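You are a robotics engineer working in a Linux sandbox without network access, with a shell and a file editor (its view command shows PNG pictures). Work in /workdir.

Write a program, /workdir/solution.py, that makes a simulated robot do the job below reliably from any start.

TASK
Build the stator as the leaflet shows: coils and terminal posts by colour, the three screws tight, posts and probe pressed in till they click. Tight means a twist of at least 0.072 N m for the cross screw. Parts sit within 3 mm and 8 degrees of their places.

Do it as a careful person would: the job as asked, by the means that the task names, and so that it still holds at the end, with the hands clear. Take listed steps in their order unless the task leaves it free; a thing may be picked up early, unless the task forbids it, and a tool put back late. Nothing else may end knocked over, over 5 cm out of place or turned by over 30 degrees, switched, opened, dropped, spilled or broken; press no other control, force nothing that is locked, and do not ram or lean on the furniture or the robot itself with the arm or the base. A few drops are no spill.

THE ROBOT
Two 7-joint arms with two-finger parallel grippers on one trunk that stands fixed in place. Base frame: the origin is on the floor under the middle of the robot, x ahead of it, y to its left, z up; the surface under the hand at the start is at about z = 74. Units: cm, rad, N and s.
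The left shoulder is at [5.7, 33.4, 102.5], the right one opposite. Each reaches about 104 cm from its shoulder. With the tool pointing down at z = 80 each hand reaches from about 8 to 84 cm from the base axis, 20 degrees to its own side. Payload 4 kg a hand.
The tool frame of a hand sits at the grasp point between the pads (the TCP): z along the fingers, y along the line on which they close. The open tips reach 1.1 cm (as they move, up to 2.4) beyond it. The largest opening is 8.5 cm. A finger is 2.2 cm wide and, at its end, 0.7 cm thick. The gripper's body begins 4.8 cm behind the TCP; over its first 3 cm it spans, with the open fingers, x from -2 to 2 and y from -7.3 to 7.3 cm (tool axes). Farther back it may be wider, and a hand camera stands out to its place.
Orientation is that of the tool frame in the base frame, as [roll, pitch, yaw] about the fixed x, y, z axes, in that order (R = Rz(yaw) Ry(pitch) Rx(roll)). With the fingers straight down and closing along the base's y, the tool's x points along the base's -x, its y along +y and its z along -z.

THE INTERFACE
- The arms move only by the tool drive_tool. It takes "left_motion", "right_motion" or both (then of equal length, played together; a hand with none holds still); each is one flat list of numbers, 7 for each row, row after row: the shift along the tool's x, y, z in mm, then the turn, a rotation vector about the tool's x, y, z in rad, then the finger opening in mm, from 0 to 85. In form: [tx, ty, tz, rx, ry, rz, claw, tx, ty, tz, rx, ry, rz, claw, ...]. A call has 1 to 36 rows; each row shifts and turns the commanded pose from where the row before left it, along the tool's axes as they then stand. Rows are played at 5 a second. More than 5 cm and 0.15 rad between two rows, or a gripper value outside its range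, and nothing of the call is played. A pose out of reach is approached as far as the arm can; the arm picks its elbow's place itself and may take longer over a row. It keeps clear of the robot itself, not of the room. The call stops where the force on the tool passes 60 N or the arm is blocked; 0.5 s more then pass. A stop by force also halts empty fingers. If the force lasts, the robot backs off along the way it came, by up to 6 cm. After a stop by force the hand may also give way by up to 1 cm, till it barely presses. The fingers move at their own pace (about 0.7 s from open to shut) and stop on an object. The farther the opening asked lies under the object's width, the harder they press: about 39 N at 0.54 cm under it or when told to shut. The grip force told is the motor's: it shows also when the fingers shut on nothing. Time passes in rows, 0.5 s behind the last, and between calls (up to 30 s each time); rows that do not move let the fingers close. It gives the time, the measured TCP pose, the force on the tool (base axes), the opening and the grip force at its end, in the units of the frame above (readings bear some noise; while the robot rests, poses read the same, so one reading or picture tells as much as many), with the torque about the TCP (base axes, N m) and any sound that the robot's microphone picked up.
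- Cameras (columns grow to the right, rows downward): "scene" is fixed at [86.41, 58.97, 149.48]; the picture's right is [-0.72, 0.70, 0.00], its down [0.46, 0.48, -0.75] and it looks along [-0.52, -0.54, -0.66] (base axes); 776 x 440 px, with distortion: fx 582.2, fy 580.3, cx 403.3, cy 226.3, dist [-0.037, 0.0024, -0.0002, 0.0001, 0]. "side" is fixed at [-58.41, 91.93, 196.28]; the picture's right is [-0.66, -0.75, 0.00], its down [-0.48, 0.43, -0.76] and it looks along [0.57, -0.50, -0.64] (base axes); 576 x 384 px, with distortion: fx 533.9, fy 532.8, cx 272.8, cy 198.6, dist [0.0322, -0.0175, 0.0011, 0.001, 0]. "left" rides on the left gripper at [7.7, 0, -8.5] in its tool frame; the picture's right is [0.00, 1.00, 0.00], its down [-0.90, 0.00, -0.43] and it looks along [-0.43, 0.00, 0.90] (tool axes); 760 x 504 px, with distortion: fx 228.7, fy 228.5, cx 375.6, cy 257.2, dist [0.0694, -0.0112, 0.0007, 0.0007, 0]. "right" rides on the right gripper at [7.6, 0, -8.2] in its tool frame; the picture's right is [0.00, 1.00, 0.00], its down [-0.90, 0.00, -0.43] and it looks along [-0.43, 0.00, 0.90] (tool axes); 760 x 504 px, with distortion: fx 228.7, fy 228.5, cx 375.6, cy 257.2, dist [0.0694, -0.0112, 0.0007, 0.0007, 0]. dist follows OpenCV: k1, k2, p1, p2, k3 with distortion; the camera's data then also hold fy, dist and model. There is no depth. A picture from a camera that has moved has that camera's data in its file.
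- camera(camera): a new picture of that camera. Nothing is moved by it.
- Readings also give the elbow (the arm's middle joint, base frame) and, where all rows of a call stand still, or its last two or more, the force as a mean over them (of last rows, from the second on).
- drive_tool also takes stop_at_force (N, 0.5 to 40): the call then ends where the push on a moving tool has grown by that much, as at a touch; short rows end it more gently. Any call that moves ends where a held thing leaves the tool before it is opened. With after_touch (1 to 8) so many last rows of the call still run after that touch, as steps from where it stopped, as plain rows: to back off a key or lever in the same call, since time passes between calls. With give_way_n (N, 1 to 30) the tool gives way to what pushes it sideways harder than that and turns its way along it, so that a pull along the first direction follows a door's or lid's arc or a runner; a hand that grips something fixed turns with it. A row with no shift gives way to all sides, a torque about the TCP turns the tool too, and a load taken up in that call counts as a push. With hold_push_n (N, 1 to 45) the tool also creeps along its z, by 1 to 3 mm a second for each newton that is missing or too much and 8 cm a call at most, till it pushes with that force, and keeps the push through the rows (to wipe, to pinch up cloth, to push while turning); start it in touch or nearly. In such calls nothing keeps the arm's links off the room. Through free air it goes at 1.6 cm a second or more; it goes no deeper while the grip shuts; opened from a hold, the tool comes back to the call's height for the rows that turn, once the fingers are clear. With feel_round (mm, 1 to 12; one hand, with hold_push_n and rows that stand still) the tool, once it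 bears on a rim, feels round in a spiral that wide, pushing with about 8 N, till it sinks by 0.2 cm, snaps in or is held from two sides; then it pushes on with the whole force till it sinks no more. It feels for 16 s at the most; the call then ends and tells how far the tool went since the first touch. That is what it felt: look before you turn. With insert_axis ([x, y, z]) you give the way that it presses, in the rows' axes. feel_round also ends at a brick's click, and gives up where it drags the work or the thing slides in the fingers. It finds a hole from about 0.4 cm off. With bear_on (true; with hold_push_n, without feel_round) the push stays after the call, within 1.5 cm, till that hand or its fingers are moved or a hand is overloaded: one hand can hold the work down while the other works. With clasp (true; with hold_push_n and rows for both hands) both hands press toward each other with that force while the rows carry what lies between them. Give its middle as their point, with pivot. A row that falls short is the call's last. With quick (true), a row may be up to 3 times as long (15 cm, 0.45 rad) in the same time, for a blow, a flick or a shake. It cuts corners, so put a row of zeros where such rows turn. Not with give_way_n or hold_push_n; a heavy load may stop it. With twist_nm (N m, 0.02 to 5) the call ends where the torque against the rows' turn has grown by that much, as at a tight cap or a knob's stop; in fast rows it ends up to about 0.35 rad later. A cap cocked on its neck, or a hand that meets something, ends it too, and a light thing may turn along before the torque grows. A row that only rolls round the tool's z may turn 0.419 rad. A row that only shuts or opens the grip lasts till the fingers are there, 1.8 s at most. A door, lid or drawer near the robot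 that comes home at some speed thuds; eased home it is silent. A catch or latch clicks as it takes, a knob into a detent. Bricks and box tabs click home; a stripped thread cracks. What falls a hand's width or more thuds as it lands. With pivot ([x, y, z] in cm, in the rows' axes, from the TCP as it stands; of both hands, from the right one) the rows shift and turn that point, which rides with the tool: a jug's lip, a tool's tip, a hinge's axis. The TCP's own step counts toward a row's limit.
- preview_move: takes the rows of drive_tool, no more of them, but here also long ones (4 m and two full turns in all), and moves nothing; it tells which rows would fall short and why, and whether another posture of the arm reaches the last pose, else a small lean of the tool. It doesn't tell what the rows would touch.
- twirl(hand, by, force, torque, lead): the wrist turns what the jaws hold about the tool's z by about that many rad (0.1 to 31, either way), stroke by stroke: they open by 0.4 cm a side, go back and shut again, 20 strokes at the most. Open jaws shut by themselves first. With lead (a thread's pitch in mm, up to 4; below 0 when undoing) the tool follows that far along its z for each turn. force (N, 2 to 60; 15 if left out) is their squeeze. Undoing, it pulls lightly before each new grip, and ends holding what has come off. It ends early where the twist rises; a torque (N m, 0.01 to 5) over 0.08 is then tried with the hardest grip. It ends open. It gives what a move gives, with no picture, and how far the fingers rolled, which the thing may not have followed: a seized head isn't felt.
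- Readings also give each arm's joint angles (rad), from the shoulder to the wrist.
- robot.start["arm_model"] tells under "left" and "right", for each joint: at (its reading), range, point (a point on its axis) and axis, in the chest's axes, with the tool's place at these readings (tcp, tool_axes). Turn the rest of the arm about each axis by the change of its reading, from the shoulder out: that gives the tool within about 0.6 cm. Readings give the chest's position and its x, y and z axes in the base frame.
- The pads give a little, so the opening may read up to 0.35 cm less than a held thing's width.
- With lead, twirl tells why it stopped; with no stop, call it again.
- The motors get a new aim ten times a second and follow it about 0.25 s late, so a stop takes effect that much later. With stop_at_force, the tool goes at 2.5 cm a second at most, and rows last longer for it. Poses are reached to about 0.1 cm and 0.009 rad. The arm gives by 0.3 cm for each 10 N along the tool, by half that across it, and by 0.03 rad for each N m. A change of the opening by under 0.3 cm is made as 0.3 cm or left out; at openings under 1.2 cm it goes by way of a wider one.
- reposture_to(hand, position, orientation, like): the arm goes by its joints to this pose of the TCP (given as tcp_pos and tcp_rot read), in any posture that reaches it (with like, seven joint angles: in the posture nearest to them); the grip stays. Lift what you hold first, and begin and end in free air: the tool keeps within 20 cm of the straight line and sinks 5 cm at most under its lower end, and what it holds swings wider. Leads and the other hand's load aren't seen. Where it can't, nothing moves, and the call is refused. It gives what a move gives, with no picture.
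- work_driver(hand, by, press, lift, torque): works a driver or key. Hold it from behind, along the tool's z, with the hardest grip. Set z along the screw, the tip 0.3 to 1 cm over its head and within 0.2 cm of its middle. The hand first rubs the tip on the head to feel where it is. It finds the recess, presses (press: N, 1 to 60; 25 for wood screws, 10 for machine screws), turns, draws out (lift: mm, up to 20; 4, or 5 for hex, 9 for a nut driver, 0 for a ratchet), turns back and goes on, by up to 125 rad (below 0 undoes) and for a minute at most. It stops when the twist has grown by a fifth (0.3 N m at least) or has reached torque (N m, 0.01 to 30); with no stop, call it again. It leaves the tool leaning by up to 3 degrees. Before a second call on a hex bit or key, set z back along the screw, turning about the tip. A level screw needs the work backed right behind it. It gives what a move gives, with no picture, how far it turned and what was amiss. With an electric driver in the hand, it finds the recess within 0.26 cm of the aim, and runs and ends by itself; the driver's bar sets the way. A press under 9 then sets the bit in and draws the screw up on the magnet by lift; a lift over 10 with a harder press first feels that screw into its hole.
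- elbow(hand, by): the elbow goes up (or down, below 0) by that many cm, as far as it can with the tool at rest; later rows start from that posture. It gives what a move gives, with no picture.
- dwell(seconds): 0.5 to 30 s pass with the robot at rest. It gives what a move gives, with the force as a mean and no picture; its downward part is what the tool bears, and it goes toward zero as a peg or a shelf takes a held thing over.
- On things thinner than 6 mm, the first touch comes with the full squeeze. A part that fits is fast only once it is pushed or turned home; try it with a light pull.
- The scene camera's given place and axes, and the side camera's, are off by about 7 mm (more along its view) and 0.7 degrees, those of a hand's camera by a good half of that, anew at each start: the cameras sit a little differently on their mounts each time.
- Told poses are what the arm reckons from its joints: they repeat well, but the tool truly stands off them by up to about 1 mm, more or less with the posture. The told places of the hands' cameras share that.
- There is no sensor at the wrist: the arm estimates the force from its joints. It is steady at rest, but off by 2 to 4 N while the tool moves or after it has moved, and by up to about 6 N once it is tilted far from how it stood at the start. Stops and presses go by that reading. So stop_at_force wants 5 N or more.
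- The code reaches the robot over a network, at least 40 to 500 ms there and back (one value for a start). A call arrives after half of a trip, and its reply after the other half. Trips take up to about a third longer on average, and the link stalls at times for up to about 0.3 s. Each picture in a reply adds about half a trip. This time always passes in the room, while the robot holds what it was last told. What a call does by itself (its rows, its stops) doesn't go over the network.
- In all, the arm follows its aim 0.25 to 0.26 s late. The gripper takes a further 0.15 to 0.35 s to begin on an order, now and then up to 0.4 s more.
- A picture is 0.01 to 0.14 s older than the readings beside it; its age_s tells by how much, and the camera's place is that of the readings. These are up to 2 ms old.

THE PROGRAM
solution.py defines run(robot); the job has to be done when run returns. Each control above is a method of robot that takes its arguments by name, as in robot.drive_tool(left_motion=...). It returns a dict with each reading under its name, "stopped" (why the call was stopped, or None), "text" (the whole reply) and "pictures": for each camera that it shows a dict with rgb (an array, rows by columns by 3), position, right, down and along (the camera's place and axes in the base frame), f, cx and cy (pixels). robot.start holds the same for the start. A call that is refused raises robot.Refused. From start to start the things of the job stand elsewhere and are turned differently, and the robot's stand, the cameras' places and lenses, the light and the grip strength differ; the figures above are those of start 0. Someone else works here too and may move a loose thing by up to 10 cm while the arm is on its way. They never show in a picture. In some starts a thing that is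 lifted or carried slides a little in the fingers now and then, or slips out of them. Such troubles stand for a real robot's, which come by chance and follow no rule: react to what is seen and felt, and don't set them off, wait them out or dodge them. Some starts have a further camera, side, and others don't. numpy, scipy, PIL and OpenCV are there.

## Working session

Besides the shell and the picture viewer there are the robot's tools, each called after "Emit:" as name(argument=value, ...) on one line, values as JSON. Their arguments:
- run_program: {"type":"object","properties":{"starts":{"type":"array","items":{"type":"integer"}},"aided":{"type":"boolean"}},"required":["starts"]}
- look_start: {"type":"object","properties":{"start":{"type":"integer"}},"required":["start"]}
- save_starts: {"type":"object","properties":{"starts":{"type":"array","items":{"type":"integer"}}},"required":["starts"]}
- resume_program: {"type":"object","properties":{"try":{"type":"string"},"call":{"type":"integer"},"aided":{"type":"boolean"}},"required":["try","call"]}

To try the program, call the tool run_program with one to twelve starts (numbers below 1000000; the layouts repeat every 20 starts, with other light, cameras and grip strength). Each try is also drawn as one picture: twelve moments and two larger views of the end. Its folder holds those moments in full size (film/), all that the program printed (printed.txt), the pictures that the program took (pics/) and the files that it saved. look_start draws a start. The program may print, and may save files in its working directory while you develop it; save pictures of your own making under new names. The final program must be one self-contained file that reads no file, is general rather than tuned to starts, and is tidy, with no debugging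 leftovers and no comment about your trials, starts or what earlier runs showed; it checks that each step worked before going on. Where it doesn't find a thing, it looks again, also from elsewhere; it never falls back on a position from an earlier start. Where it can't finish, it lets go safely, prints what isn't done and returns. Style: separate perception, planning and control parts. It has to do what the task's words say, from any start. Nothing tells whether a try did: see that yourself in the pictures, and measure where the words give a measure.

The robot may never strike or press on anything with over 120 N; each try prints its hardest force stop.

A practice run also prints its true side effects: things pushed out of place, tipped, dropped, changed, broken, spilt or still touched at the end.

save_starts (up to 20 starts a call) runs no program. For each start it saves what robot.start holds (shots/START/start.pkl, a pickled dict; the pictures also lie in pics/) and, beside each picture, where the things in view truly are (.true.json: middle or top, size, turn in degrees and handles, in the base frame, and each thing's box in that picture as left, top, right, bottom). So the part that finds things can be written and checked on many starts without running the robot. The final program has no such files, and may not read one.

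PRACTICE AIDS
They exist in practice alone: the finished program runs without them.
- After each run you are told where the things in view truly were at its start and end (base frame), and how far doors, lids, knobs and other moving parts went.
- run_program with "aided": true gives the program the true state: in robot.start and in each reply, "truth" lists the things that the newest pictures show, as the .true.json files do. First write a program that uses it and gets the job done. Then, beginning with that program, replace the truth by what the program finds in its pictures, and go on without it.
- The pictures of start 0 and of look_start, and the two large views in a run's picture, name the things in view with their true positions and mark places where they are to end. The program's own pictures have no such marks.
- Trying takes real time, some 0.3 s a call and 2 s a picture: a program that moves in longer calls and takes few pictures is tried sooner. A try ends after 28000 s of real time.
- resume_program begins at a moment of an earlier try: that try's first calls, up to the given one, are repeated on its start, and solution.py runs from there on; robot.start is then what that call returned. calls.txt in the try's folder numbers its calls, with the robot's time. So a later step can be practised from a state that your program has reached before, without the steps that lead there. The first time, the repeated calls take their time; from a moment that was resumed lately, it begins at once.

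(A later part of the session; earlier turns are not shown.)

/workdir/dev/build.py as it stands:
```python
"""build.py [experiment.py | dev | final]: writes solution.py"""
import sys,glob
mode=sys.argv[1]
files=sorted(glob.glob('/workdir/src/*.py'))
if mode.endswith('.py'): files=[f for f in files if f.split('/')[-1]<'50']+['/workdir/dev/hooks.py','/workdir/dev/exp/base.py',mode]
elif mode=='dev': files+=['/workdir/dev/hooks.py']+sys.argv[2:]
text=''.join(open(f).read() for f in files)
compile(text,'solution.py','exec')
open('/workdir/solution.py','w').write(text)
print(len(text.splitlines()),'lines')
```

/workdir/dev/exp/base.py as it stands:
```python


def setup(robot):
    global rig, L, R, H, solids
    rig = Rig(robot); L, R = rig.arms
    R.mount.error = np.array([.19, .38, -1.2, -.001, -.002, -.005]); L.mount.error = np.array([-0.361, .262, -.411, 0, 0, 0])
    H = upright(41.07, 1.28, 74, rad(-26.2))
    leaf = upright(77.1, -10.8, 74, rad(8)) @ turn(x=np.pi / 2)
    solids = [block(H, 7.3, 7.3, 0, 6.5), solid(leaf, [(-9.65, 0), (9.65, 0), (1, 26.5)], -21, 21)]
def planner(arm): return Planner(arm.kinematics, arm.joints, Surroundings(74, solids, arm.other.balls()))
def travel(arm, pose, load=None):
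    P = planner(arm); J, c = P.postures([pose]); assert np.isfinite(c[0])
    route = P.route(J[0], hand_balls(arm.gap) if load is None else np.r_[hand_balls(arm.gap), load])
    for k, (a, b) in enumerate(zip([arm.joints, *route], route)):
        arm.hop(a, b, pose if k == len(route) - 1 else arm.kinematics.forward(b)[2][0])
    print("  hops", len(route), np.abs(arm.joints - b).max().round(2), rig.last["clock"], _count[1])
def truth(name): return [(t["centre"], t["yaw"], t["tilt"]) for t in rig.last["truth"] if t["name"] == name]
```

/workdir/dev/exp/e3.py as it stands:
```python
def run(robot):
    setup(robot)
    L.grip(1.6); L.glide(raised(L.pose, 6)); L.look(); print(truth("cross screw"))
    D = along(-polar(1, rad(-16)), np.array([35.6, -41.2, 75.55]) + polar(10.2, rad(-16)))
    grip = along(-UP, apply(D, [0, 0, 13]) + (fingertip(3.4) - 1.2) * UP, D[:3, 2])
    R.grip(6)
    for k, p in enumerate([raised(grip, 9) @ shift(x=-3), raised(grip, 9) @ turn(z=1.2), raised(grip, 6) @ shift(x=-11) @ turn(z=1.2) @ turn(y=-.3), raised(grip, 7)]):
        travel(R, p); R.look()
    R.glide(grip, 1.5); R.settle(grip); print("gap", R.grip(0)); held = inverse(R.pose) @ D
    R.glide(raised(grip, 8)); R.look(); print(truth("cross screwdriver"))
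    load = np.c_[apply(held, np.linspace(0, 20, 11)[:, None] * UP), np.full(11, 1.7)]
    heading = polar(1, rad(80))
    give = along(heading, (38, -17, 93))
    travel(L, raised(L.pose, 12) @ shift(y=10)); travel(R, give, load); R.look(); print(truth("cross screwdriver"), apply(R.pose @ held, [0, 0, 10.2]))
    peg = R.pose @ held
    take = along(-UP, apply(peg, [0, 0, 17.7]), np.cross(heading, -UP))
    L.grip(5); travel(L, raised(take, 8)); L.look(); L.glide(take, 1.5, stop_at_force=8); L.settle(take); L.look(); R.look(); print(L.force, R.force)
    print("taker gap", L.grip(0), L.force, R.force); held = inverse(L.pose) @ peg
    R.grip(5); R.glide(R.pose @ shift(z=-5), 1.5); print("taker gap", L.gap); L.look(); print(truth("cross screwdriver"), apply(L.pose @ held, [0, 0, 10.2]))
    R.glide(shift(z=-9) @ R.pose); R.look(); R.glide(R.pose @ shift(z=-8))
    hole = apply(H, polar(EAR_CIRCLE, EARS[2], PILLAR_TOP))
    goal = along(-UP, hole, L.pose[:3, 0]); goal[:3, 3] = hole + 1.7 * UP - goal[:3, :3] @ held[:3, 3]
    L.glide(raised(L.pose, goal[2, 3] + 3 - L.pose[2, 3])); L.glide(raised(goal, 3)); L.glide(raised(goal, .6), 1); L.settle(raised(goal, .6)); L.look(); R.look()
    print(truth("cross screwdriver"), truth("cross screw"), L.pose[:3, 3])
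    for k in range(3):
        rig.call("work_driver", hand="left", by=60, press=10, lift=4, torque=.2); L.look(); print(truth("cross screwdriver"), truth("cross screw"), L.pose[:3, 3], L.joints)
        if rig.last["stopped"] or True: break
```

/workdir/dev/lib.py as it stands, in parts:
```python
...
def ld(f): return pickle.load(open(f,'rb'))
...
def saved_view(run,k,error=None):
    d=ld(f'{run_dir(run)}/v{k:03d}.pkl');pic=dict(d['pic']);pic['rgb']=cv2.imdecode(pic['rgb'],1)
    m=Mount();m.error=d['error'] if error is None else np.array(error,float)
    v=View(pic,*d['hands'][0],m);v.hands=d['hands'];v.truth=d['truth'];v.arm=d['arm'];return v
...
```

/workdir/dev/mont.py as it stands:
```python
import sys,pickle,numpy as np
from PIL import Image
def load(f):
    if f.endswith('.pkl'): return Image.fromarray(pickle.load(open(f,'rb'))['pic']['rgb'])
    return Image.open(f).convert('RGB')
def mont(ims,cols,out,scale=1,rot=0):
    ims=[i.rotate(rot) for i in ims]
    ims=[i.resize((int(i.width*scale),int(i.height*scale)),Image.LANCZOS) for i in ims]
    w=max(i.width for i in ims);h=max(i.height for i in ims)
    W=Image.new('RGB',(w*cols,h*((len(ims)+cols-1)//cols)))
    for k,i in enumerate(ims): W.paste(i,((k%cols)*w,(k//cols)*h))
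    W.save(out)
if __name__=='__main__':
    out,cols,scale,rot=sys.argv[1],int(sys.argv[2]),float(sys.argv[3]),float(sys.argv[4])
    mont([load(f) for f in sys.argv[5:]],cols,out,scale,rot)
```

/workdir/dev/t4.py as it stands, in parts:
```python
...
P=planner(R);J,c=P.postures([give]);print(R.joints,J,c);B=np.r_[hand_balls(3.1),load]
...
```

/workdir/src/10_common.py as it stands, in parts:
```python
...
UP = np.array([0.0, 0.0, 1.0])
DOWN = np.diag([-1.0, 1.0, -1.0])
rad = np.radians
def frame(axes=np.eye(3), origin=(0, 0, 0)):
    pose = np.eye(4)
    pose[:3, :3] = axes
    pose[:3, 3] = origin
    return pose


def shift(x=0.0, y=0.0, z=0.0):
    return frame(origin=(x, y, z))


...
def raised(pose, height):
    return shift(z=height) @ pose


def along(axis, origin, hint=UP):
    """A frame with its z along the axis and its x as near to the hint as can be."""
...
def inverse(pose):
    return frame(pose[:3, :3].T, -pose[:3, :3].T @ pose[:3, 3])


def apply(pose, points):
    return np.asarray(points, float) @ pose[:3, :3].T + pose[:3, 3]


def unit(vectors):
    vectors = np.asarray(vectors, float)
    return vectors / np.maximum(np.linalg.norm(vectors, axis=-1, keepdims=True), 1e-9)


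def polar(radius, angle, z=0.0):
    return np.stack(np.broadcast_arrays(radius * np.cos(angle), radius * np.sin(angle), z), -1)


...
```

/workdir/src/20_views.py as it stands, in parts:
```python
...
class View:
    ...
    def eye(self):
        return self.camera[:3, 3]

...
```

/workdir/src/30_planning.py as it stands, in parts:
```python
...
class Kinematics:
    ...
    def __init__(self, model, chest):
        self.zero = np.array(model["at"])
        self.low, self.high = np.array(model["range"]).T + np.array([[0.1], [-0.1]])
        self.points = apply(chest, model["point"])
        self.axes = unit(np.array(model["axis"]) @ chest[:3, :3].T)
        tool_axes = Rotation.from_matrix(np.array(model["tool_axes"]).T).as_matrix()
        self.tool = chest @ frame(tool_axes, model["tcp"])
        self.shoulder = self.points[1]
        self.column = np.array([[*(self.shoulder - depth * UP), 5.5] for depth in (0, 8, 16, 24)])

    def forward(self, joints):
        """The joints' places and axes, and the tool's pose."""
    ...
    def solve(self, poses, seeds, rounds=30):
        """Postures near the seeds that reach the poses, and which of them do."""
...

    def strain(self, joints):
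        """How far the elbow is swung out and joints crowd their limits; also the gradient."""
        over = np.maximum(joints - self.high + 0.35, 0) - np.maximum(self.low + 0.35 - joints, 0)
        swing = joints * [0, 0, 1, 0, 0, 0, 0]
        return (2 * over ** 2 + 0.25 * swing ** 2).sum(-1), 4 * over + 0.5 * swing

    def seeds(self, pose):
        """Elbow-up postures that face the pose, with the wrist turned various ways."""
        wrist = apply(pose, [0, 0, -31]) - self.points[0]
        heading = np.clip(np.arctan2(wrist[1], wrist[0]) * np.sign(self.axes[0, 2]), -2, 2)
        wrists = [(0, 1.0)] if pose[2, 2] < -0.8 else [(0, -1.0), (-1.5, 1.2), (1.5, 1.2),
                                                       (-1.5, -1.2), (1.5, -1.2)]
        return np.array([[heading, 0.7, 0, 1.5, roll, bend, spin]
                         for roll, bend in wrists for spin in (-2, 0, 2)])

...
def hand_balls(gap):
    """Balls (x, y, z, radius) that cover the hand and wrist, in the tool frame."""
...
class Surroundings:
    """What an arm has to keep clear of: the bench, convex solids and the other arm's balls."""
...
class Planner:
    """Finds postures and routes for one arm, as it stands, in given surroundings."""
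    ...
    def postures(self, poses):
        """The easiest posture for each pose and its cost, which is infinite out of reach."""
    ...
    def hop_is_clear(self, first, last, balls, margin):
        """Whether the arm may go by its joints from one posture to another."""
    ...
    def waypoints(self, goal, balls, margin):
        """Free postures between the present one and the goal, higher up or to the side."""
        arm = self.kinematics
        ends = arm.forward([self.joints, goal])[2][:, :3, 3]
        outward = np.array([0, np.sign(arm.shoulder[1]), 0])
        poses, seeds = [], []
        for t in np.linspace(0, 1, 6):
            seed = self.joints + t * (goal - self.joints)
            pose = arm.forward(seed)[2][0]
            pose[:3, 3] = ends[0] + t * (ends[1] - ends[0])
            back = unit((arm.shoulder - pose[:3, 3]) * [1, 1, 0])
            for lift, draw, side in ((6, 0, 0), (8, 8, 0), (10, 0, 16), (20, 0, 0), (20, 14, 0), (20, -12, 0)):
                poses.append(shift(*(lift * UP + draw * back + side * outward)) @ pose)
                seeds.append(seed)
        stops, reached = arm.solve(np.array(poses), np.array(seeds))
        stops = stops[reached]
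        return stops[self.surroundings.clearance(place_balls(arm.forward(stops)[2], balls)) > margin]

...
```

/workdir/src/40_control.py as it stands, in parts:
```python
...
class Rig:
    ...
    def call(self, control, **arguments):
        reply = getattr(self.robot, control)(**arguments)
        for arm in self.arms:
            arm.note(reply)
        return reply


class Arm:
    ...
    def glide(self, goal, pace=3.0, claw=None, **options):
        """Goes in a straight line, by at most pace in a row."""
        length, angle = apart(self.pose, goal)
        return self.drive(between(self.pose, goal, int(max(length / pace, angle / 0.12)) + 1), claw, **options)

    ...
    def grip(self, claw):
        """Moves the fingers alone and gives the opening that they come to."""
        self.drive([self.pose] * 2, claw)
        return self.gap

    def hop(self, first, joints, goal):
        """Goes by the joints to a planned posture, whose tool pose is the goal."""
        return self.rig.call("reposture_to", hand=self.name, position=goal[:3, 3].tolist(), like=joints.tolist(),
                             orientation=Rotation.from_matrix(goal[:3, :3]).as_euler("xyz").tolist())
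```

```bash
cd /workdir; python - <<'E'
import re
p='src/30_planning.py'; s=open(p).read()
s=s.replace('''    def strain(self, joints):
''','''    def carry(self, places, seeds):
        """Postures that bring the tool to places with the wrist left as in the seeds, and which do."""
        joints, moving = np.array(seeds), [0, 1, 3]
        for _ in range(12):
            points, axes, tools = self.forward(joints)
            error = places - tools[:, :3, 3]
            columns = np.cross(axes, tools[:, None, :3, 3] - points)[:, moving]
            system = columns @ columns.transpose(0, 2, 1) + 30 * np.eye(3)
            joints[:, moving] += np.clip(np.linalg.solve(system, columns @ error[..., None])[..., 0], -0.3, 0.3)
            joints = np.clip(joints, self.low, self.high)
        return joints, np.linalg.norm(error, axis=1) < 4

    def strain(self, joints):
''')
a=s.index("        poses, seeds = [], []\n        for t in np.linspace(0, 1, 6):"); b=s.index("        stops = stops[reached]")
s=s[:a]+'''        places, seeds = [], []
        for t in np.linspace(0, 1, 7):
            place = ends[0] + t * (ends[1] - ends[0])
            back = unit((arm.shoulder - place) * [1, 1, 0])
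            for lift, draw, side in ((6, 0, 0), (13, 0, 0), (8, 8, 0), (10, 0, 16), (22, 0, 0), (22, 14, 0),
                                     (22, -12, 0)):
                places.append(place + lift * UP + draw * back + side * outward)
                seeds.append(self.joints + t * (goal - self.joints))
        stops, reached = arm.carry(np.array(places), seeds)
'''+s[b:]
open(p,'w').write(s)
E
cd dev; head -n 16 t4.py > /tmp/t4.py; sed -i '/^W=P/,$d' t4.py; python t4.py | tail -6; cd ..; sed -i 's/def hop(self, first, joints, goal)/def hop(self, joints, goal)/' src/40_control.py; sed -i 's/arm.hop(a, b, /arm.hop(b, /' dev/exp/base.py; python dev/build.py dev/exp/e3.py
```

```text
 [ 45.301 -20.147  86.589   0.37    0.865  -0.339   0.156  17.582]
 [ 41.765 -17.963  89.515   0.274   0.945  -0.178   1.325  15.507]
 [ 38.    -17.     93.      0.174   0.985   0.      4.296  13.494]]
15
[[-0.498 -0.318 -0.444  2.431  0.903 -0.104  1.854]
 [-0.547  1.041 -0.059  2.291  1.899 -1.46   0.162]] 0.03809690475463867
1084 lines
```

Emit:
resume_program(try="010_start0", call=47, aided=true)

```text
start 0: the program crashed; ended at 111 s after 20 calls; force stops 0; side effects: st driver is still touched; picture: runs/016_start0/film.png
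truly, at the start (base frame, cm): stator housing middle [41.1, 1.2, 77.3], turned -26.0 degrees; red stator coil middle [33.6, 17.3, 77.1], turned 15.0 degrees; yellow stator coil middle [57.7, 25.6, 77.1], turned -81.0 degrees; blue stator coil middle [33.5, 44.4, 77.1], turned 132.0 degrees; red stator coil middle [48.4, 30.8, 77.1], turned 9.0 degrees; yellow stator coil middle [42.5, 20.5, 77.1], turned -7.0 degrees; blue stator coil middle [33.8, 27.3, 77.1], turned 22.0 degrees; connection ring middle [32.1, -24.6, 74.9], turned -97.0 degrees; cross screw middle [39.9, -12.3, 74.3], turned 153.0 degrees; cross screw middle [61.2, -3.8, 74.3], turned -24.0 degrees; cross screw middle [59.2, -7.5, 74.4], turned 104.0 degrees; red terminal post middle [53.0, -31.6, 76.1], turned -90.0 degrees; yellow terminal post middle [53.0, -35.2, 76.1], turned -90.0 degrees; blue terminal post middle [56.1, -16.5, 74.7], turned 87.0 degrees; temperature probe middle [57.9, -25.8, 74.7], turned 16.0 degrees; leaflet middle [77.1, -10.8, 87.3], turned -82.0 degrees
truly, at the end (base frame, cm): stator housing middle [41.1, 1.2, 77.3], turned -26.0 degrees; red stator coil middle [33.6, 17.3, 77.1], turned 15.0 degrees; yellow stator coil middle [57.7, 25.6, 77.1], turned -81.0 degrees; blue stator coil middle [33.5, 44.4, 77.1], turned 132.0 degrees; red stator coil middle [48.4, 30.8, 77.1], turned 9.0 degrees; yellow stator coil middle [42.5, 20.5, 77.1], turned -7.0 degrees; blue stator coil middle [33.8, 27.3, 77.1], turned 22.0 degrees; connection ring middle [32.1, -24.6, 74.9], turned -97.0 degrees; cross screw middle [39.9, -12.3, 74.3], turned 153.0 degrees; cross screw middle [61.2, -3.8, 74.3], turned -24.0 degrees; cross screw middle [38.3, -4.2, 81.2], turned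 -100.0 degrees; red terminal post middle [53.0, -31.6, 76.1], turned -90.0 degrees; yellow terminal post middle [53.0, -35.2, 76.1], turned -90.0 degrees; blue terminal post middle [56.1, -16.5, 74.7], turned 87.0 degrees; temperature probe middle [57.9, -25.8, 74.7], turned 16.0 degrees; cross screwdriver middle [35.4, -41.2, 83.5], turned -17.0 degrees
   view 1 left call 3 t=None at [38.26 -4.19 90.21]
[([39.9, -12.3, 74.3], 153.0, 81), ([61.2, -3.8, 74.3], -24.0, 81), ([38.3, -4.2, 81.2], -100.0, 0)]
  hops 1 0.02 79.3 5
   view 2 right call 6 t=None at [ 35.77 -41.27  85.61]
  hops 1 0.04 93.7 7
   view 3 right call 8 t=None at [ 32.92 -40.39  85.63]
  hops 1 0.01 96.9 9
   view 4 right call 10 t=None at [ 43.44 -43.41  82.61]
  hops 1 0.03 102.3 11
   view 5 right call 12 t=None at [ 32.93 -40.38  83.7 ]
gap 3.03
   view 6 right call 18 t=None at [ 32.8  -40.35  84.66]
[([35.4, -41.2, 83.5], -17.0, 0)]
  hops 1 0.05 110.9 19
   [19] reposture_to REFUSED it found no way there; nothing moved
Traceback (most recent call last):
  File "solution.py", line 1071, in run
    travel(L, raised(L.pose, 12) @ shift(y=10)); travel(R, give, load); R.look(); print(truth("cross screwdriver"), apply(R.pose @ held, [0, 0, 10.2]))
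                                                 ~~~~~~^^^^^^^^^^^^^^^
  File "solution.py", line 1053, in travel
    arm.hop(b, pose if k == len(route) - 1 else arm.kinematics.forward(b)[2][0])
    ~~~~~~~^^^^^^^^^^^^^^^^^^^^^^^^^^^^^^^^^^^^^^^^^^^^^^^^^^^^^^^^^^^^^^^^^^^^^
  File "solution.py", line 1006, in hop
    return self.rig.call("reposture_to", hand=self.name, position=goal[:3, 3].tolist(), like=joints.tolist(),
           ~~~~~~~~~~~~~^^^^^^^^^^^^^^^^^^^^^^^^^^^^^^^^^^^^^^^^^^^^^^^^^^^^^^^^^^^^^^^^^^^^^^^^^^^^^^^^^^^^^
  File "solution.py", line 1016, in _logged
    reply = _call(self, control, **arguments)
  File "solution.py", line 939, in call
    reply = getattr(self.robot, control)(**arguments)
Refused: it found no way there; nothing moved
```

```bash
cd /workdir/dev; cat >> t4.py <<'E'
route=P.route(J[0],B)
for a,b in zip([R.joints,*route],route):
    q=np.linspace(a,b,8);T=R.kinematics.forward(q)[2]; pts=R.kinematics.forward(q)[0]
    print(np.c_[T[:,:3,3],T[:,:3,2],pts[:,5],pts[:,3]])
E
python t4.py | tail -18; cat ../runs/016_start0/calls.txt | tail -5
```

```text
[[-0.498 -0.318 -0.444  2.431  0.903 -0.104  1.854]
 [-0.547  1.041 -0.059  2.291  1.899 -1.46   0.162]] 0.029723405838012695
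[[ 32.904 -40.434  84.63   -0.002   0.001  -1.     32.954 -40.476 115.58   16.036 -43.945 141.861]
 [ 36.283 -41.504  86.98    0.148  -0.084  -0.985  31.7   -38.934 117.48   13.598 -40.869 143.122]
 [ 39.486 -41.826  90.041   0.299  -0.144  -0.943  30.241 -37.397 119.244  10.849 -37.947 143.994]
 [ 42.325 -41.349  93.663   0.444  -0.177  -0.878  28.581 -35.892 120.852   7.828 -35.228 144.469]
 [ 44.631 -40.075  97.677   0.579  -0.183  -0.795  26.731 -34.444 122.29    4.576 -32.753 144.543]
 [ 46.262 -38.053 101.9     0.697  -0.161  -0.699  24.702 -33.08  123.541   1.14  -30.558 144.215]
 [ 47.11  -35.375 106.147   0.795  -0.115  -0.596  22.512 -31.822 124.592  -2.427 -28.675 143.488]
 [ 47.11  -32.167 110.242   0.87   -0.048  -0.49   20.184 -30.696 125.432  -6.071 -27.127 142.369]]
[[ 47.11  -32.167 110.242   0.87   -0.048  -0.49   20.184 -30.696 125.432  -6.071 -27.127 142.369]
 [ 50.081 -29.909 106.748   0.834   0.131  -0.536  24.273 -33.99  123.338   0.957 -30.886 144.21 ]
 [ 51.476 -27.252 102.738   0.763   0.32   -0.562  27.878 -37.185 120.127   8.111 -34.846 144.473]
 [ 51.172 -24.367  98.784   0.659   0.509  -0.553  30.791 -40.147 115.915  15.117 -38.857 143.147]
 [ 49.263 -21.521  95.467   0.531   0.686  -0.498  32.836 -42.754 110.868  21.712 -42.763 140.281]
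 [ 46.068 -19.072  93.269   0.394   0.834  -0.385  33.877 -44.898 105.198  27.648 -46.408 135.985]
 [ 42.102 -17.432  92.459   0.268   0.939  -0.216  33.825 -46.494  99.152  32.706 -49.643 130.42 ]
 [ 38.    -17.     93.      0.174   0.985   0.     32.642 -47.483  92.994  36.701 -52.332 123.798]]
62 105.9 s drive_tool
63 107.5 s drive_tool
64 108.9 s drive_tool
65 109.0 s camera
66 110.9 s reposture_to
```

```bash
cd /workdir; cat > dev/exp/e4.py <<'E'


def run(robot):
    setup(robot)
    print(R.joints, L.joints, L.pose[:3, 3])
    def attempt(q):
        q = np.array(q)
        try:
            R.hop(q, R.kinematics.forward(q)[2][0]); print("ok", q, R.joints - q, R.pose[:3, 3])
            return True
        except robot.Refused as e:
            print("refused", q); return False
    for q4 in (2.431, 2.40, 2.37, 2.34, 2.3, 2.2):
        if attempt([-0.498, -0.318, -0.444, q4, 0.903, -0.104, 1.854]): break
    attempt([-0.498, -0.118, -0.444, 2.2, 0.903, -0.104, 1.854])
    for q4 in (2.3, 2.35, 2.4, 2.45, 2.5):
        attempt([-0.498, 0, -0.444, q4, 0.903, -0.6, 1.854])
    attempt([-0.498, 0, -0.444, 2.0, 0.903, 0.0, 1.854])
    for q7 in (2.8, 2.9, 2.95, 3.0, 3.04):
        attempt([-0.498, 0, -0.444, 2.0, 0.903, 0.6, q7])
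    for q6 in (1.8, 1.9, 1.95, 2.0):
        attempt([-0.498, 0.2, -0.444, 1.5, 0.0, q6, 2.5])
E
python dev/build.py dev/exp/e4.py
```

```text
1077 lines
```

Emit:
resume_program(try="016_start0", call=66, aided=true)

```text
start 0: the program ran to its end; ended at 126 s after 22 calls; force stops 0; side effects: st driver is still touched; picture: runs/017_start0/film.png
truly, at the start (base frame, cm): stator housing middle [41.1, 1.2, 77.3], turned -26.0 degrees; red stator coil middle [33.6, 17.3, 77.1], turned 15.0 degrees; yellow stator coil middle [57.7, 25.6, 77.1], turned -81.0 degrees; blue stator coil middle [33.5, 44.4, 77.1], turned 132.0 degrees; red stator coil middle [48.4, 30.8, 77.1], turned 9.0 degrees; yellow stator coil middle [42.5, 20.5, 77.1], turned -7.0 degrees; blue stator coil middle [33.8, 27.3, 77.1], turned 22.0 degrees; connection ring middle [32.1, -24.6, 74.9], turned -97.0 degrees; cross screw middle [39.9, -12.3, 74.3], turned 153.0 degrees; cross screw middle [61.2, -3.8, 74.3], turned -24.0 degrees; cross screw middle [59.2, -7.5, 74.4], turned 104.0 degrees; red terminal post middle [53.0, -31.6, 76.1], turned -90.0 degrees; yellow terminal post middle [53.0, -35.2, 76.1], turned -90.0 degrees; blue terminal post middle [56.1, -16.5, 74.7], turned 87.0 degrees; temperature probe middle [57.9, -25.8, 74.7], turned 16.0 degrees; leaflet middle [77.1, -10.8, 87.3], turned -82.0 degrees
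truly, at the end (base frame, cm): stator housing middle [41.1, 1.2, 77.3], turned -26.0 degrees; red stator coil middle [33.6, 17.3, 77.1], turned 15.0 degrees; yellow stator coil middle [57.7, 25.6, 77.1], turned -81.0 degrees; blue stator coil middle [33.5, 44.4, 77.1], turned 132.0 degrees; red stator coil middle [48.4, 30.8, 77.1], turned 9.0 degrees; yellow stator coil middle [42.5, 20.5, 77.1], turned -7.0 degrees; blue stator coil middle [33.8, 27.3, 77.1], turned 22.0 degrees; connection ring middle [32.1, -24.6, 74.9], turned -97.0 degrees; cross screw middle [39.9, -12.3, 74.3], turned 153.0 degrees; cross screw middle [61.2, -3.8, 74.3], turned -24.0 degrees; cross screw middle [38.3, -4.2, 81.2], turned -100.0 degrees; red terminal post middle [53.0, -31.6, 76.1], turned -90.0 degrees; yellow terminal post middle [53.0, -35.2, 76.1], turned -90.0 degrees; blue terminal post middle [56.1, -16.5, 74.7], turned 87.0 degrees; temperature probe middle [57.9, -25.8, 74.7], turned 16.0 degrees; cross screwdriver middle [29.4, -36.7, 111.7], turned -44.0 degrees
   [0] reposture_to REFUSED it found no way there; nothing moved
refused [-0.498 -0.318 -0.444  2.37   0.903 -0.104  1.854]
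   [0] reposture_to REFUSED it found no way there; nothing moved
refused [-0.498 -0.318 -0.444  2.34   0.903 -0.104  1.854]
   [0] reposture_to REFUSED it found no way there; nothing moved
refused [-0.498 -0.318 -0.444  2.3    0.903 -0.104  1.854]
   [0] reposture_to REFUSED it found no way there; nothing moved
refused [-0.498 -0.318 -0.444  2.2    0.903 -0.104  1.854]
   [0] reposture_to REFUSED it found no way there; nothing moved
refused [-0.498 -0.118 -0.444  2.2    0.903 -0.104  1.854]
   [0] reposture_to REFUSED it found no way there; nothing moved
refused [-0.498  0.    -0.444  2.3    0.903 -0.6    1.854]
   [0] reposture_to REFUSED it found no way there; nothing moved
refused [-0.498  0.    -0.444  2.35   0.903 -0.6    1.854]
   [0] reposture_to REFUSED it found no way there; nothing moved
refused [-0.498  0.    -0.444  2.4    0.903 -0.6    1.854]
   [0] reposture_to REFUSED it found no way there; nothing moved
refused [-0.498  0.    -0.444  2.45   0.903 -0.6    1.854]
   [0] reposture_to REFUSED it found no way there; nothing moved
refused [-0.498  0.    -0.444  2.5    0.903 -0.6    1.854]
ok [-0.498  0.    -0.444  2.     0.903  0.     1.854] [-0.099  0.002 -0.095  0.002 -0.386 -0.007  0.387] [ 62.11 -35.84 118.59]
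   [1] reposture_to REFUSED it found no way there; nothing moved
refused [-0.498  0.    -0.444  2.     0.903  0.6    2.8  ]
   [1] reposture_to REFUSED it found no way there; nothing moved
refused [-0.498  0.    -0.444  2.     0.903  0.6    2.9  ]
   [1] reposture_to REFUSED it found no way there; nothing moved
refused [-0.498  0.    -0.444  2.     0.903  0.6    2.95 ]
   [1] reposture_to REFUSED it found no way there; nothing moved
refused [-0.498  0.    -0.444  2.     0.903  0.6    3.   ]
   [1] reposture_to REFUSED it found no way there; nothing moved
refused [-0.498  0.    -0.444  2.     0.903  0.6    3.04 ]
ok [-0.498  0.2   -0.444  1.5    0.     1.8    2.5  ] [ 0.002 -0.005  0.002  0.001  0.    -0.002 -0.001] [ 33.95 -35.2  111.36]
ok [-0.498  0.2   -0.444  1.5    0.     1.9    2.5  ] [ 0.002 -0.003  0.004  0.001  0.    -0.003  0.003] [ 31.11 -35.17 112.48]
ok [-0.498  0.2   -0.444  1.5    0.     1.95   2.5  ] [-0.001 -0.003  0.006 -0.001 -0.003  0.     0.005] [ 29.68 -35.2  113.2 ]
ok [-0.498  0.2   -0.444  1.5    0.     2.     2.5  ] [ 0.002 -0.003  0.004  0.001 -0.002 -0.002  0.001] [ 28.32 -35.1  113.92]
```

```bash
cd /workdir/dev; head -8 ../runs/017_start0/printed.txt; cat > t7.py <<'E'
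from lib import *
st=ld('/workdir/shots/0/start.pkl')
class Rb: start=st
exec(open('/workdir/dev/exp/base.py').read());setup(Rb)
K=R.kinematics
qs=[[-0.498, -0.318, -0.444, 2.3, 0.903, -0.104, 1.854],[-0.498, -0.118, -0.444, 2.2, 0.903, -0.104, 1.854],[-0.498, 0, -0.444, 2.3, 0.903, -0.6, 1.854],[-0.498, 0, -0.444, 2.0, 0.903, 0.0, 1.854],[-0.498, 0, -0.444, 2.0, 0.903, 0.6, 2.8],[-0.498, 0.2, -0.444, 1.5, 0.0, 1.8, 2.5]]
for q in qs:
    T=K.forward(q)[2][0]; print(T[:3,3],T[:3,2],T[:3,0],Rotation.from_matrix(T[:3,:3]).as_euler('xyz'))
print(st['text'])
E
python t7.py; cat ../runs/017_start0/calls.txt | tail -8
```

```text
[-0.775  0.365 -0.634  2.309  0.41   0.571  2.681] [ 0.546  0.337 -0.178  1.538  0.059  1.274  2.585] [ 39.95   5.66 102.13]
   [0] reposture_to REFUSED it found no way there; nothing moved
refused [-0.498 -0.318 -0.444  2.431  0.903 -0.104  1.854]
   [0] reposture_to REFUSED it found no way there; nothing moved
refused [-0.498 -0.318 -0.444  2.4    0.903 -0.104  1.854]
   [0] reposture_to REFUSED it found no way there; nothing moved
refused [-0.498 -0.318 -0.444  2.37   0.903 -0.104  1.854]
   [0] reposture_to REFUSED it found no way there; nothing moved
[ 50.886 -31.488 117.421] [ 0.927 -0.037 -0.373] [-0.348  0.285 -0.893] [2.549 1.104 2.456]
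[ 56.028 -32.449 114.76 ] [ 0.896  0.008 -0.444] [-0.417  0.359 -0.835] [2.51  0.988 2.432]
[ 55.861 -21.715 114.646] [ 0.871  0.397 -0.289] [-0.457  0.439 -0.774] [2.045 0.885 2.376]
[ 62.145 -35.797 118.575] [ 0.908 -0.049 -0.416] [-0.365  0.395 -0.843] [2.455 1.003 2.316]
[ 51.998 -48.992 110.983] [ 0.58  -0.475 -0.661] [-0.814 -0.36  -0.456] [-2.408  0.473 -2.726]
[ 33.938 -35.231 111.315] [-0.327  0.101 -0.939] [-0.719  0.619  0.317] [-3.004 -0.322  2.43 ]
clock: 0.0
left_tcp_pos: [47.49, 34.1, 101.54]
left_tcp_rot: [3.141, 0.0, 3.141]
left_ft_force: [0.0, 0.0, 0.0]
left_torque: [0.0, 0.0, 0.0]
left_finger_gap: 8.53
left_grasp_force: 0.1
left_joint angles: [-0.686, 0.443, -0.969, 1.599, 0.375, 1.3, 2.803]
left_elbow: [19.09, 44.79, 140.7]
right_tcp_pos: [44.21, -12.74, 108.49]
right_tcp_rot: [3.14, 0.0, -3.142]
right_ft_force: [0.0, 0.0, 0.0]
right_torque: [0.0, 0.0, 0.0]
right_finger_gap: 8.53
right_grasp_force: 0.0
right_joint angles: [0.133, 0.332, -0.506, 1.377, 0.157, 1.473, 2.51]
right_elbow: [19.3, -31.8, 142.4]
chest position: [-0.0, -0.0, 102.49]
chest axes: [[1.0, 0.0, 0.0], [0.0, 1.0, 0.0], [0.0, 0.0, 1.0]]
64 108.9 s drive_tool
65 109.0 s camera
66 110.9 s reposture_to
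67 116.4 s reposture_to
68 123.1 s reposture_to
69 124.2 s reposture_to
70 125.2 s reposture_to
71 126.1 s reposture_to
```

```bash
cd /workdir; cat > dev/exp/e4.py <<'E'


def run(robot):
    setup(robot)
    rng = np.random.default_rng(1); log = []
    travel(L, shift(35, 50, 105) @ frame(DOWN))
    K = R.kinematics
    while len(log) < 70:
        q = np.clip(R.joints + rng.uniform(-1, 1, 7) * [.6, .6, .5, .6, 1.2, 1.2, 1.2], K.low, K.high)
        T = K.forward(q)[2][0]
        if not (20 < T[0, 3] < 62 and -55 < T[1, 3] < 0 and 92 < T[2, 3] < 125) or abs(q[2]) > 1.2: continue
        P = planner(R)
        if not P.hop_is_clear(R.joints, q, np.r_[hand_balls(R.gap), [[-13, 0, 0, 2]]], 4): continue
        a = R.joints
        try:
            robot.reposture_to(hand="right", position=T[:3, 3].tolist(), like=q.tolist(), orientation=Rotation.from_matrix(T[:3, :3]).as_euler("xyz").tolist()); ok = 1
            rig.call("dwell", seconds=.5)
        except robot.Refused as e:
            ok = 0
        log.append((a, q, ok, R.joints))
    _pickle.dump(log, open("log.pkl", "wb"))
    print("".join(str(l[2]) for l in log))
E
python dev/build.py dev/exp/e4.py
```

```text
1077 lines
```

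Emit:
resume_program(try="016_start0", call=66)

```text
start 0: the program ran to its end; ended at 396 s after 131 calls; force stops 0; side effects: st driver is still touched; picture: runs/018_start0/film.png
truly, at the start (base frame, cm): stator housing middle [41.1, 1.2, 77.3], turned -26.0 degrees; red stator coil middle [33.6, 17.3, 77.1], turned 15.0 degrees; yellow stator coil middle [57.7, 25.6, 77.1], turned -81.0 degrees; blue stator coil middle [33.5, 44.4, 77.1], turned 132.0 degrees; red stator coil middle [48.4, 30.8, 77.1], turned 9.0 degrees; yellow stator coil middle [42.5, 20.5, 77.1], turned -7.0 degrees; blue stator coil middle [33.8, 27.3, 77.1], turned 22.0 degrees; connection ring middle [32.1, -24.6, 74.9], turned -97.0 degrees; cross screw middle [39.9, -12.3, 74.3], turned 153.0 degrees; cross screw middle [61.2, -3.8, 74.3], turned -24.0 degrees; cross screw middle [59.2, -7.5, 74.4], turned 104.0 degrees; red terminal post middle [53.0, -31.6, 76.1], turned -90.0 degrees; yellow terminal post middle [53.0, -35.2, 76.1], turned -90.0 degrees; blue terminal post middle [56.1, -16.5, 74.7], turned 87.0 degrees; temperature probe middle [57.9, -25.8, 74.7], turned 16.0 degrees; leaflet middle [77.1, -10.8, 87.3], turned -82.0 degrees
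truly, at the end (base frame, cm): stator housing middle [41.1, 1.2, 77.3], turned -26.0 degrees; red stator coil middle [33.6, 17.3, 77.1], turned 15.0 degrees; yellow stator coil middle [57.7, 25.6, 77.1], turned -81.0 degrees; blue stator coil middle [33.5, 44.4, 77.1], turned 132.0 degrees; red stator coil middle [48.4, 30.8, 77.1], turned 9.0 degrees; yellow stator coil middle [42.5, 20.5, 77.1], turned -7.0 degrees; blue stator coil middle [33.8, 27.3, 77.1], turned 22.0 degrees; connection ring middle [32.1, -24.6, 74.9], turned -97.0 degrees; cross screw middle [39.9, -12.3, 74.3], turned 153.0 degrees; cross screw middle [61.2, -3.8, 74.3], turned -24.0 degrees; cross screw middle [38.3, -4.2, 81.2], turned -100.0 degrees; red terminal post middle [53.0, -31.6, 76.1], turned -90.0 degrees; yellow terminal post middle [53.0, -35.2, 76.1], turned -90.0 degrees; blue terminal post middle [56.1, -16.5, 74.7], turned 87.0 degrees; temperature probe middle [57.9, -25.8, 74.7], turned 16.0 degrees; cross screwdriver middle [31.0, -11.3, 93.1], turned -161.0 degrees
  hops 1 0.13 126.7 1
1011111111111111101111110111111111111111011111110111001111111111110001
```

```bash
cd /workdir/dev; cat > t7.py <<'E'
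from lib import *
st=ld('/workdir/shots/0/start.pkl')
class Rb: start=st
exec(open('/workdir/dev/exp/base.py').read());setup(Rb)
K=R.kinematics
log=ld('/workdir/runs/018_start0/log.pkl')
np.set_printoptions(precision=2,suppress=True,linewidth=200)
for a,q,ok,r in log:
    T=K.forward([a,q])[2]
    if not ok: print('REF',a,q,T[0,:3,3],T[1,:3,3],T[1,:3,2],T[1,:3,0])
e=np.array([np.abs(r-q).max() for a,q,ok,r in log if ok]); print(np.sort(e))
for a,q,ok,r in log:
    if ok and np.abs(r-q).max()>.2: print(a,q,r)
Q=np.array([q for a,q,ok,r in log if ok]); print(Q.min(0),Q.max(0))
print(np.sort(Q[:,3]));print(np.sort(np.abs(Q[:,5])))
E
python t7.py
```

```text
REF [-1.01  0.31 -1.    2.19 -0.12  0.    2.77] [-0.51 -0.24 -0.97  2.14 -1.17  0.34  2.95] [ 56.02 -33.29  99.93] [ 42.64  -1.73 112.65] [ 0.64  0.52 -0.57] [-0.73  0.65 -0.22]
REF [-0.1   0.01 -0.86  1.95 -2.12 -0.75  0.11] [-0.65 -0.48 -1.15  2.43 -1.58  0.13 -0.97] [ 50.97 -14.56 113.94] [ 39.2  -10.51 103.53] [ 0.77  0.22 -0.6 ] [-0.05 -0.91 -0.4 ]
REF [-0.95  0.46 -0.75  1.65 -2.86 -1.02  0.92] [-0.68  0.01 -0.92  2.18 -1.74  0.16 -0.18] [ 49.52 -50.52  97.69] [ 53.56 -15.58 109.32] [ 0.75  0.36 -0.55] [ 0.16 -0.91 -0.38]
REF [ 1.04  0.46 -0.68  2.24 -2.16 -1.73  0.51] [ 0.58  0.12 -0.79  2.43 -2.56 -1.81  0.46] [ 30.81 -17.08 103.03] [ 21.68 -39.73 108.95] [ 0.34 -0.88 -0.32] [ 0.3  -0.22  0.93]
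REF [-0.34 -0.73  0.12  2.43 -2.19 -0.21  0.46] [-0.1  -0.34  0.25  2.43 -1.49  0.88  1.48] [ 32.99 -52.74 122.07] [ 41.67 -21.5  116.92] [ 0.76  0.58 -0.31] [ 0.51 -0.23  0.83]
REF [ 0.07 -0.4   0.05  2.43 -1.93 -0.75  1.11] [ 0.12 -0.23  0.38  2.43 -1.53  0.1   0.09] [ 35.35 -52.24 110.36] [ 46.57 -40.37 106.54] [ 0.81 -0.05 -0.59] [-0.09 -1.   -0.04]
REF [ 0.07 -0.4   0.05  2.43 -1.93 -0.75  1.11] [ 0.42 -0.17  0.48  2.42 -1.44  0.13  0.17] [ 35.35 -52.24 110.36] [ 47.83 -31.32 104.53] [ 0.76  0.14 -0.63] [ 0.23 -0.97  0.07]
REF [-0.01 -0.64 -0.48  2.43 -1.64 -0.01  0.89] [ 0.25 -0.48 -0.05  2.43 -1.83 -0.52  0.07] [ 37.93 -14.82 119.51] [ 42.07 -36.87 114.81] [ 0.87 -0.24 -0.43] [-0.24 -0.97  0.06]
REF [-0.01 -0.64 -0.48  2.43 -1.64 -0.01  0.89] [ 0.01 -0.96 -0.75  2.43 -1.16  0.08  1.71] [ 37.93 -14.82 119.51] [ 25.9   -4.29 121.21] [ 0.87  0.48 -0.11] [-0.4   0.82  0.41]
REF [-0.01 -0.64 -0.48  2.43 -1.64 -0.01  0.89] [ 0.02 -0.76 -0.3   2.43 -2.34 -0.45  1.04] [ 37.93 -14.82 119.51] [ 35.82 -32.32 118.66] [ 0.93 -0.17 -0.33] [ 0.02 -0.86  0.51]
[0.   0.   0.   0.01 0.01 0.01 0.01 0.01 0.01 0.01 0.01 0.01 0.01 0.01 0.01 0.02 0.02 0.02 0.02 0.02 0.02 0.03 0.03 0.03 0.03 0.03 0.03 0.03 0.03 0.04 0.04 0.04 0.04 0.04 0.04 0.04 0.04 0.05 0.05
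 0.05 0.05 0.05 0.06 0.06 0.06 0.07 0.07 0.08 0.08 0.08 0.08 0.09 0.1  0.1  0.11 0.13 0.15 0.18 0.23 0.66]
[-0.28 -0.84 -0.94  2.43 -2.85 -0.76  2.43] [ 0.02 -1.29 -0.63  2.43 -2.95 -0.45  1.71] [ 0.23 -1.1  -0.8   2.43 -2.39 -0.62  1.04]
[ 0.23 -0.09 -1.02  2.43 -2.33 -1.65  1.24] [-0.23 -0.01 -0.91  2.43 -2.29 -1.38  1.76] [ 0.   -0.02 -0.69  2.43 -2.29 -1.39  1.75]
[-1.01 -1.29 -1.11  0.76 -2.95 -1.94 -1.33] [ 1.36  0.81  0.36  2.43 -0.09  0.61  2.95]
[0.76 1.16 1.2  1.28 1.29 1.3  1.34 1.35 1.42 1.46 1.48 1.51 1.52 1.65 1.75 1.84 1.84 1.93 1.95 1.97 1.97 2.02 2.09 2.13 2.14 2.15 2.16 2.17 2.19 2.19 2.19 2.19 2.2  2.2  2.24 2.25 2.3  2.36 2.37
 2.41 2.42 2.43 2.43 2.43 2.43 2.43 2.43 2.43 2.43 2.43 2.43 2.43 2.43 2.43 2.43 2.43 2.43 2.43 2.43 2.43]
[0.   0.01 0.19 0.2  0.26 0.41 0.45 0.57 0.61 0.64 0.66 0.68 0.72 0.74 0.75 0.75 0.76 0.77 0.78 0.84 0.94 0.97 1.   1.01 1.05 1.1  1.16 1.19 1.21 1.26 1.27 1.3  1.34 1.38 1.47 1.48 1.54 1.58 1.61
 1.61 1.65 1.66 1.72 1.73 1.76 1.78 1.8  1.86 1.89 1.94 1.94 1.94 1.94 1.94 1.94 1.94 1.94 1.94 1.94 1.94]
```

```bash
cd /workdir
python - <<'E'
p='src/30_planning.py'; s=open(p).read()
s=s.replace('''        self.points = apply(chest''','''        self.low[5] = 0.15
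        self.points = apply(chest''')
s=s.replace('''        wrists = [(0, 1.0)] if pose[2, 2] < -0.8 else [(0, -1.0), (-1.5, 1.2), (1.5, 1.2),
                                                       (-1.5, -1.2), (1.5, -1.2)]
        return np.array([[heading, 0.7, 0, 1.5, roll, bend, spin]
                         for roll, bend in wrists for spin in (-2, 0, 2)])''','''        rolls = (0,) if pose[2, 2] < -0.8 else (-1.7, 1.7)
        return np.array([[heading, 0.7, 0, 1.5, roll, 1.1, spin] for roll in rolls for spin in (-2, 0, 2)])''')
s=s.replace("        stops = stops[reached]\n","        stops = stops[reached & (stops[:, 5] > 0.65)]\n")
open(p,'w').write(s)
E
cd dev; cat > t7.py <<'E'
from lib import *
print([ (round(ld(f'/workdir/shots/{s}/start.pkl')['left_joint angles'][5],1),round(ld(f'/workdir/shots/{s}/start.pkl')['right_joint angles'][5],1)) for s in range(20)])
st=ld('/workdir/shots/0/start.pkl')
class Rb: start=st
exec(open('/workdir/dev/exp/base.py').read());setup(Rb)
np.set_printoptions(precision=2,suppress=True,linewidth=200)
P=Planner(R.kinematics,R.joints,Surroundings(74,[],np.zeros((0,4))))
for up in (1,-1):
  print('camera',up)
  for place in [(30,-15),(40,-15),(50,-15),(40,0),(50,0),(40,15),(50,15),(58,0)]:
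    poses=[along(polar(1,rad(h)),(*place,90),up*UP) for h in range(0,181,20)]
    J,c=P.postures(poses); print(place,c)
poses=[along(polar(1,rad(h)),(45,-10,90),-UP) for h in range(0,181,20)];print(P.postures(poses)[0])
E
python t7.py
```

```text
[(1.3, 1.5), (1.4, 1.4), (1.4, 1.5), (1.4, 1.4), (1.3, 1.3), (1.5, 1.4), (1.5, 1.5), (1.4, 1.4), (1.4, 1.4), (1.3, 1.5), (1.4, 1.5), (1.4, 1.6), (1.5, 1.4), (1.7, 1.4), (1.5, 1.4), (1.5, 1.4), (1.4, 1.5), (1.4, 1.4), (1.4, 1.3), (1.5, 1.4)]
camera 1
(30, -15) [ inf  inf  inf  inf  inf 0.38 0.23 0.16 0.26  inf]
(40, -15) [ inf  inf  inf  inf 0.53 0.27 0.16 0.28  inf  inf]
(50, -15) [ inf  inf  inf 0.59 0.41 0.16 0.22  inf  inf  inf]
(40, 0) [1.28  inf  inf  inf 0.56 0.43 0.15 0.19  inf  inf]
(50, 0) [0.53 0.46 0.87 0.52 1.17 0.2  0.15  inf  inf  inf]
(40, 15) [0.49 0.56 0.4  0.66 0.48 0.44 0.13 0.19  inf  inf]
(50, 15) [0.43 0.48 0.39 0.47 0.4  0.18 0.15  inf  inf  inf]
(58, 0) [0.53 0.35 0.53 0.55 0.3  0.13 0.26  inf  inf  inf]
camera -1
(30, -15) [ inf  inf  inf  inf  inf 0.28 0.24 0.26 0.39  inf]
(40, -15) [ inf  inf  inf  inf 0.31 0.25 0.26 0.41  inf  inf]
(50, -15) [ inf  inf  inf 0.35 0.26 0.26 0.35  inf  inf  inf]
(40, 0) [0.33  inf  inf  inf 0.36 0.25 0.24 0.31  inf  inf]
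(50, 0) [0.3  0.57 0.74 0.37 0.26 0.25 0.28  inf  inf  inf]
(40, 15) [0.27 0.31 0.47 0.53 0.3  0.26 0.25 0.32  inf  inf]
(50, 15) [0.26 0.3  0.47 0.31 0.28 0.26 0.28  inf  inf  inf]
(58, 0) [0.29 0.4  0.4  0.27 0.26 0.26 0.38  inf  inf  inf]
[[ 0.13  0.33 -0.51  1.38  0.16  1.47  2.51]
 [ 0.13  0.33 -0.51  1.38  0.16  1.47  2.51]
 [ 0.13  0.33 -0.51  1.38  0.16  1.47  2.51]
 [ 0.13  0.33 -0.51  1.38  0.16  1.47  2.51]
 [-0.28  1.11 -0.07  2.13 -1.51  1.5   0.1 ]
 [-0.21  1.13 -0.06  1.79 -1.21  1.6  -0.23]
 [-0.26  1.25 -0.34  1.42 -0.84  1.65 -0.58]
 [-0.19  1.42 -0.59  1.03 -0.53  1.89 -0.86]
 [ 0.13  0.33 -0.51  1.38  0.16  1.47  2.51]
 [ 0.13  0.33 -0.51  1.38  0.16  1.47  2.51]]
```

```bash
cd /workdir; python - <<'E'
p='dev/exp/e3.py'; s=open(p).read()
a=s.index("    L.grip(1.6); L.glide"); b=s.index("    load = ")
s=s[:a]+'''    D = along(-polar(1, rad(-17)), np.array([35.4, -41.2, 83.5]) + polar(10.2, rad(-17)))
    held = inverse(R.pose) @ D; R.claw = 0; L.claw = 1.6
'''+s[b:]
s=s.replace("polar(1, rad(80))","polar(1, rad(110))").replace("(38, -17, 93)","(40, -15, 93)").replace("travel(L, raised(L.pose, 12) @ shift(y=10)); ","")
open(p,'w').write(s)
E
cat dev/exp/e3.py | head -12; python dev/build.py dev/exp/e3.py
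```

```text
def run(robot):
    setup(robot)
    D = along(-polar(1, rad(-17)), np.array([35.4, -41.2, 83.5]) + polar(10.2, rad(-17)))
    held = inverse(R.pose) @ D; R.claw = 0; L.claw = 1.6
    load = np.c_[apply(held, np.linspace(0, 20, 11)[:, None] * UP), np.full(11, 1.7)]
    heading = polar(1, rad(110))
    give = along(heading, (40, -15, 93))
    travel(R, give, load); R.look(); print(truth("cross screwdriver"), apply(R.pose @ held, [0, 0, 10.2]))
    peg = R.pose @ held
    take = along(-UP, apply(peg, [0, 0, 17.7]), np.cross(heading, -UP))
1077 lines
```

Emit:
resume_program(try="016_start0", call=66, aided=true)

```text
start 0: the program ran to its end; ended at 168 s after 25 calls; force stops 0; side effects: st driver is still touched; picture: runs/019_start0/film.png
truly, at the start (base frame, cm): stator housing middle [41.1, 1.2, 77.3], turned -26.0 degrees; red stator coil middle [33.6, 17.3, 77.1], turned 15.0 degrees; yellow stator coil middle [57.7, 25.6, 77.1], turned -81.0 degrees; blue stator coil middle [33.5, 44.4, 77.1], turned 132.0 degrees; red stator coil middle [48.4, 30.8, 77.1], turned 9.0 degrees; yellow stator coil middle [42.5, 20.5, 77.1], turned -7.0 degrees; blue stator coil middle [33.8, 27.3, 77.1], turned 22.0 degrees; connection ring middle [32.1, -24.6, 74.9], turned -97.0 degrees; cross screw middle [39.9, -12.3, 74.3], turned 153.0 degrees; cross screw middle [61.2, -3.8, 74.3], turned -24.0 degrees; cross screw middle [59.2, -7.5, 74.4], turned 104.0 degrees; red terminal post middle [53.0, -31.6, 76.1], turned -90.0 degrees; yellow terminal post middle [53.0, -35.2, 76.1], turned -90.0 degrees; blue terminal post middle [56.1, -16.5, 74.7], turned 87.0 degrees; temperature probe middle [57.9, -25.8, 74.7], turned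 16.0 degrees; leaflet middle [77.1, -10.8, 87.3], turned -82.0 degrees
truly, at the end (base frame, cm): stator housing middle [41.1, 1.2, 77.3], turned -26.0 degrees; red stator coil middle [33.6, 17.3, 77.1], turned 15.0 degrees; yellow stator coil middle [57.7, 25.6, 77.1], turned -81.0 degrees; blue stator coil middle [33.5, 44.4, 77.1], turned 132.0 degrees; red stator coil middle [48.4, 30.8, 77.1], turned 9.0 degrees; yellow stator coil middle [42.5, 20.5, 77.1], turned -7.0 degrees; blue stator coil middle [33.8, 27.3, 77.1], turned 22.0 degrees; connection ring middle [32.1, -24.6, 74.9], turned -97.0 degrees; cross screw middle [39.9, -12.3, 74.3], turned 153.0 degrees; cross screw middle [61.2, -3.8, 74.3], turned -24.0 degrees; cross screw middle [38.3, -4.2, 81.2], turned -121.0 degrees; red terminal post middle [53.0, -31.6, 76.1], turned -90.0 degrees; yellow terminal post middle [53.0, -35.2, 76.1], turned -90.0 degrees; blue terminal post middle [56.1, -16.5, 74.7], turned 87.0 degrees; temperature probe middle [57.9, -25.8, 74.7], turned 16.0 degrees; cross screwdriver middle [37.5, -3.6, 91.4], turned 179.0 degrees
solution.py:1064: UserWarning: Gimbal lock detected. Setting third angle to zero since it is not possible to uniquely determine all angles.
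  travel(R, give, load); R.look(); print(truth("cross screwdriver"), apply(R.pose @ held, [0, 0, 10.2]))
  hops 2 0.03 116.7 2
   view 1 right call 3 t=None at [ 39.97 -14.98  93.  ]
[([39.4, -13.9, 90.3], 168.0, 91)] [ 39.49  -13.94   90.305]
  hops 1 0.04 121.7 5
   view 2 left call 6 t=None at [ 39.54 -13.89 105.77]
   view 3 left call 10 t=None at [ 39.57 -13.89  97.86]
   view 4 right call 11 t=None at [ 39.97 -14.99  92.98]
[ 0.5 -2.5  1.4] [-0.2  2.9 -2.5]
taker gap 3.03 [ 0.7 -2.3  1.4] [ 0.   2.5 -2.6]
taker gap 2.96
   view 5 left call 15 t=None at [ 39.57 -13.9   97.82]
[([39.6, -14.2, 90.2], -92.0, 88)] [ 39.527 -13.992  90.295]
   view 6 right call 17 t=None at [ 41.68 -19.73  83.93]
   view 7 left call 22 t=None at [ 38.66  -4.03 100.53]
   view 8 right call 23 t=None at [ 44.42 -27.24  84.01]
[([38.6, -4.3, 92.9], -103.0, 88)] [([39.9, -12.3, 74.3], 153.0, 81), ([61.2, -3.8, 74.3], -24.0, 81), ([38.3, -4.2, 81.2], -100.0, 0)] [ 38.66  -4.03 100.53]
   [24 t=167.8] work_driver: the bit has slid off the head | turned: 0.0
   view 9 left call 25 t=None at [38.06 -3.64 98.95]
[([37.5, -3.6, 91.4], 179.0, 85)] [([39.9, -12.3, 74.3], 153.0, 81), ([61.2, -3.8, 74.3], -24.0, 81), ([38.3, -4.2, 81.2], -121.0, 0)] [38.06 -3.64 98.95] [ 1.499  0.737  1.29   1.447 -0.738  1.517 -1.674]
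```

```bash
cd /workdir/dev; cat > t7.py <<'E'
from lib import *
ims=[Image.fromarray(np.clip(saved_view(19,k).image,0,255).astype(np.uint8)) for k in (3,4,6,7,8,9)]
mont(ims,2,'/workdir/tmp/a.png')
E
python t7.py
```

```text
(no output)
```

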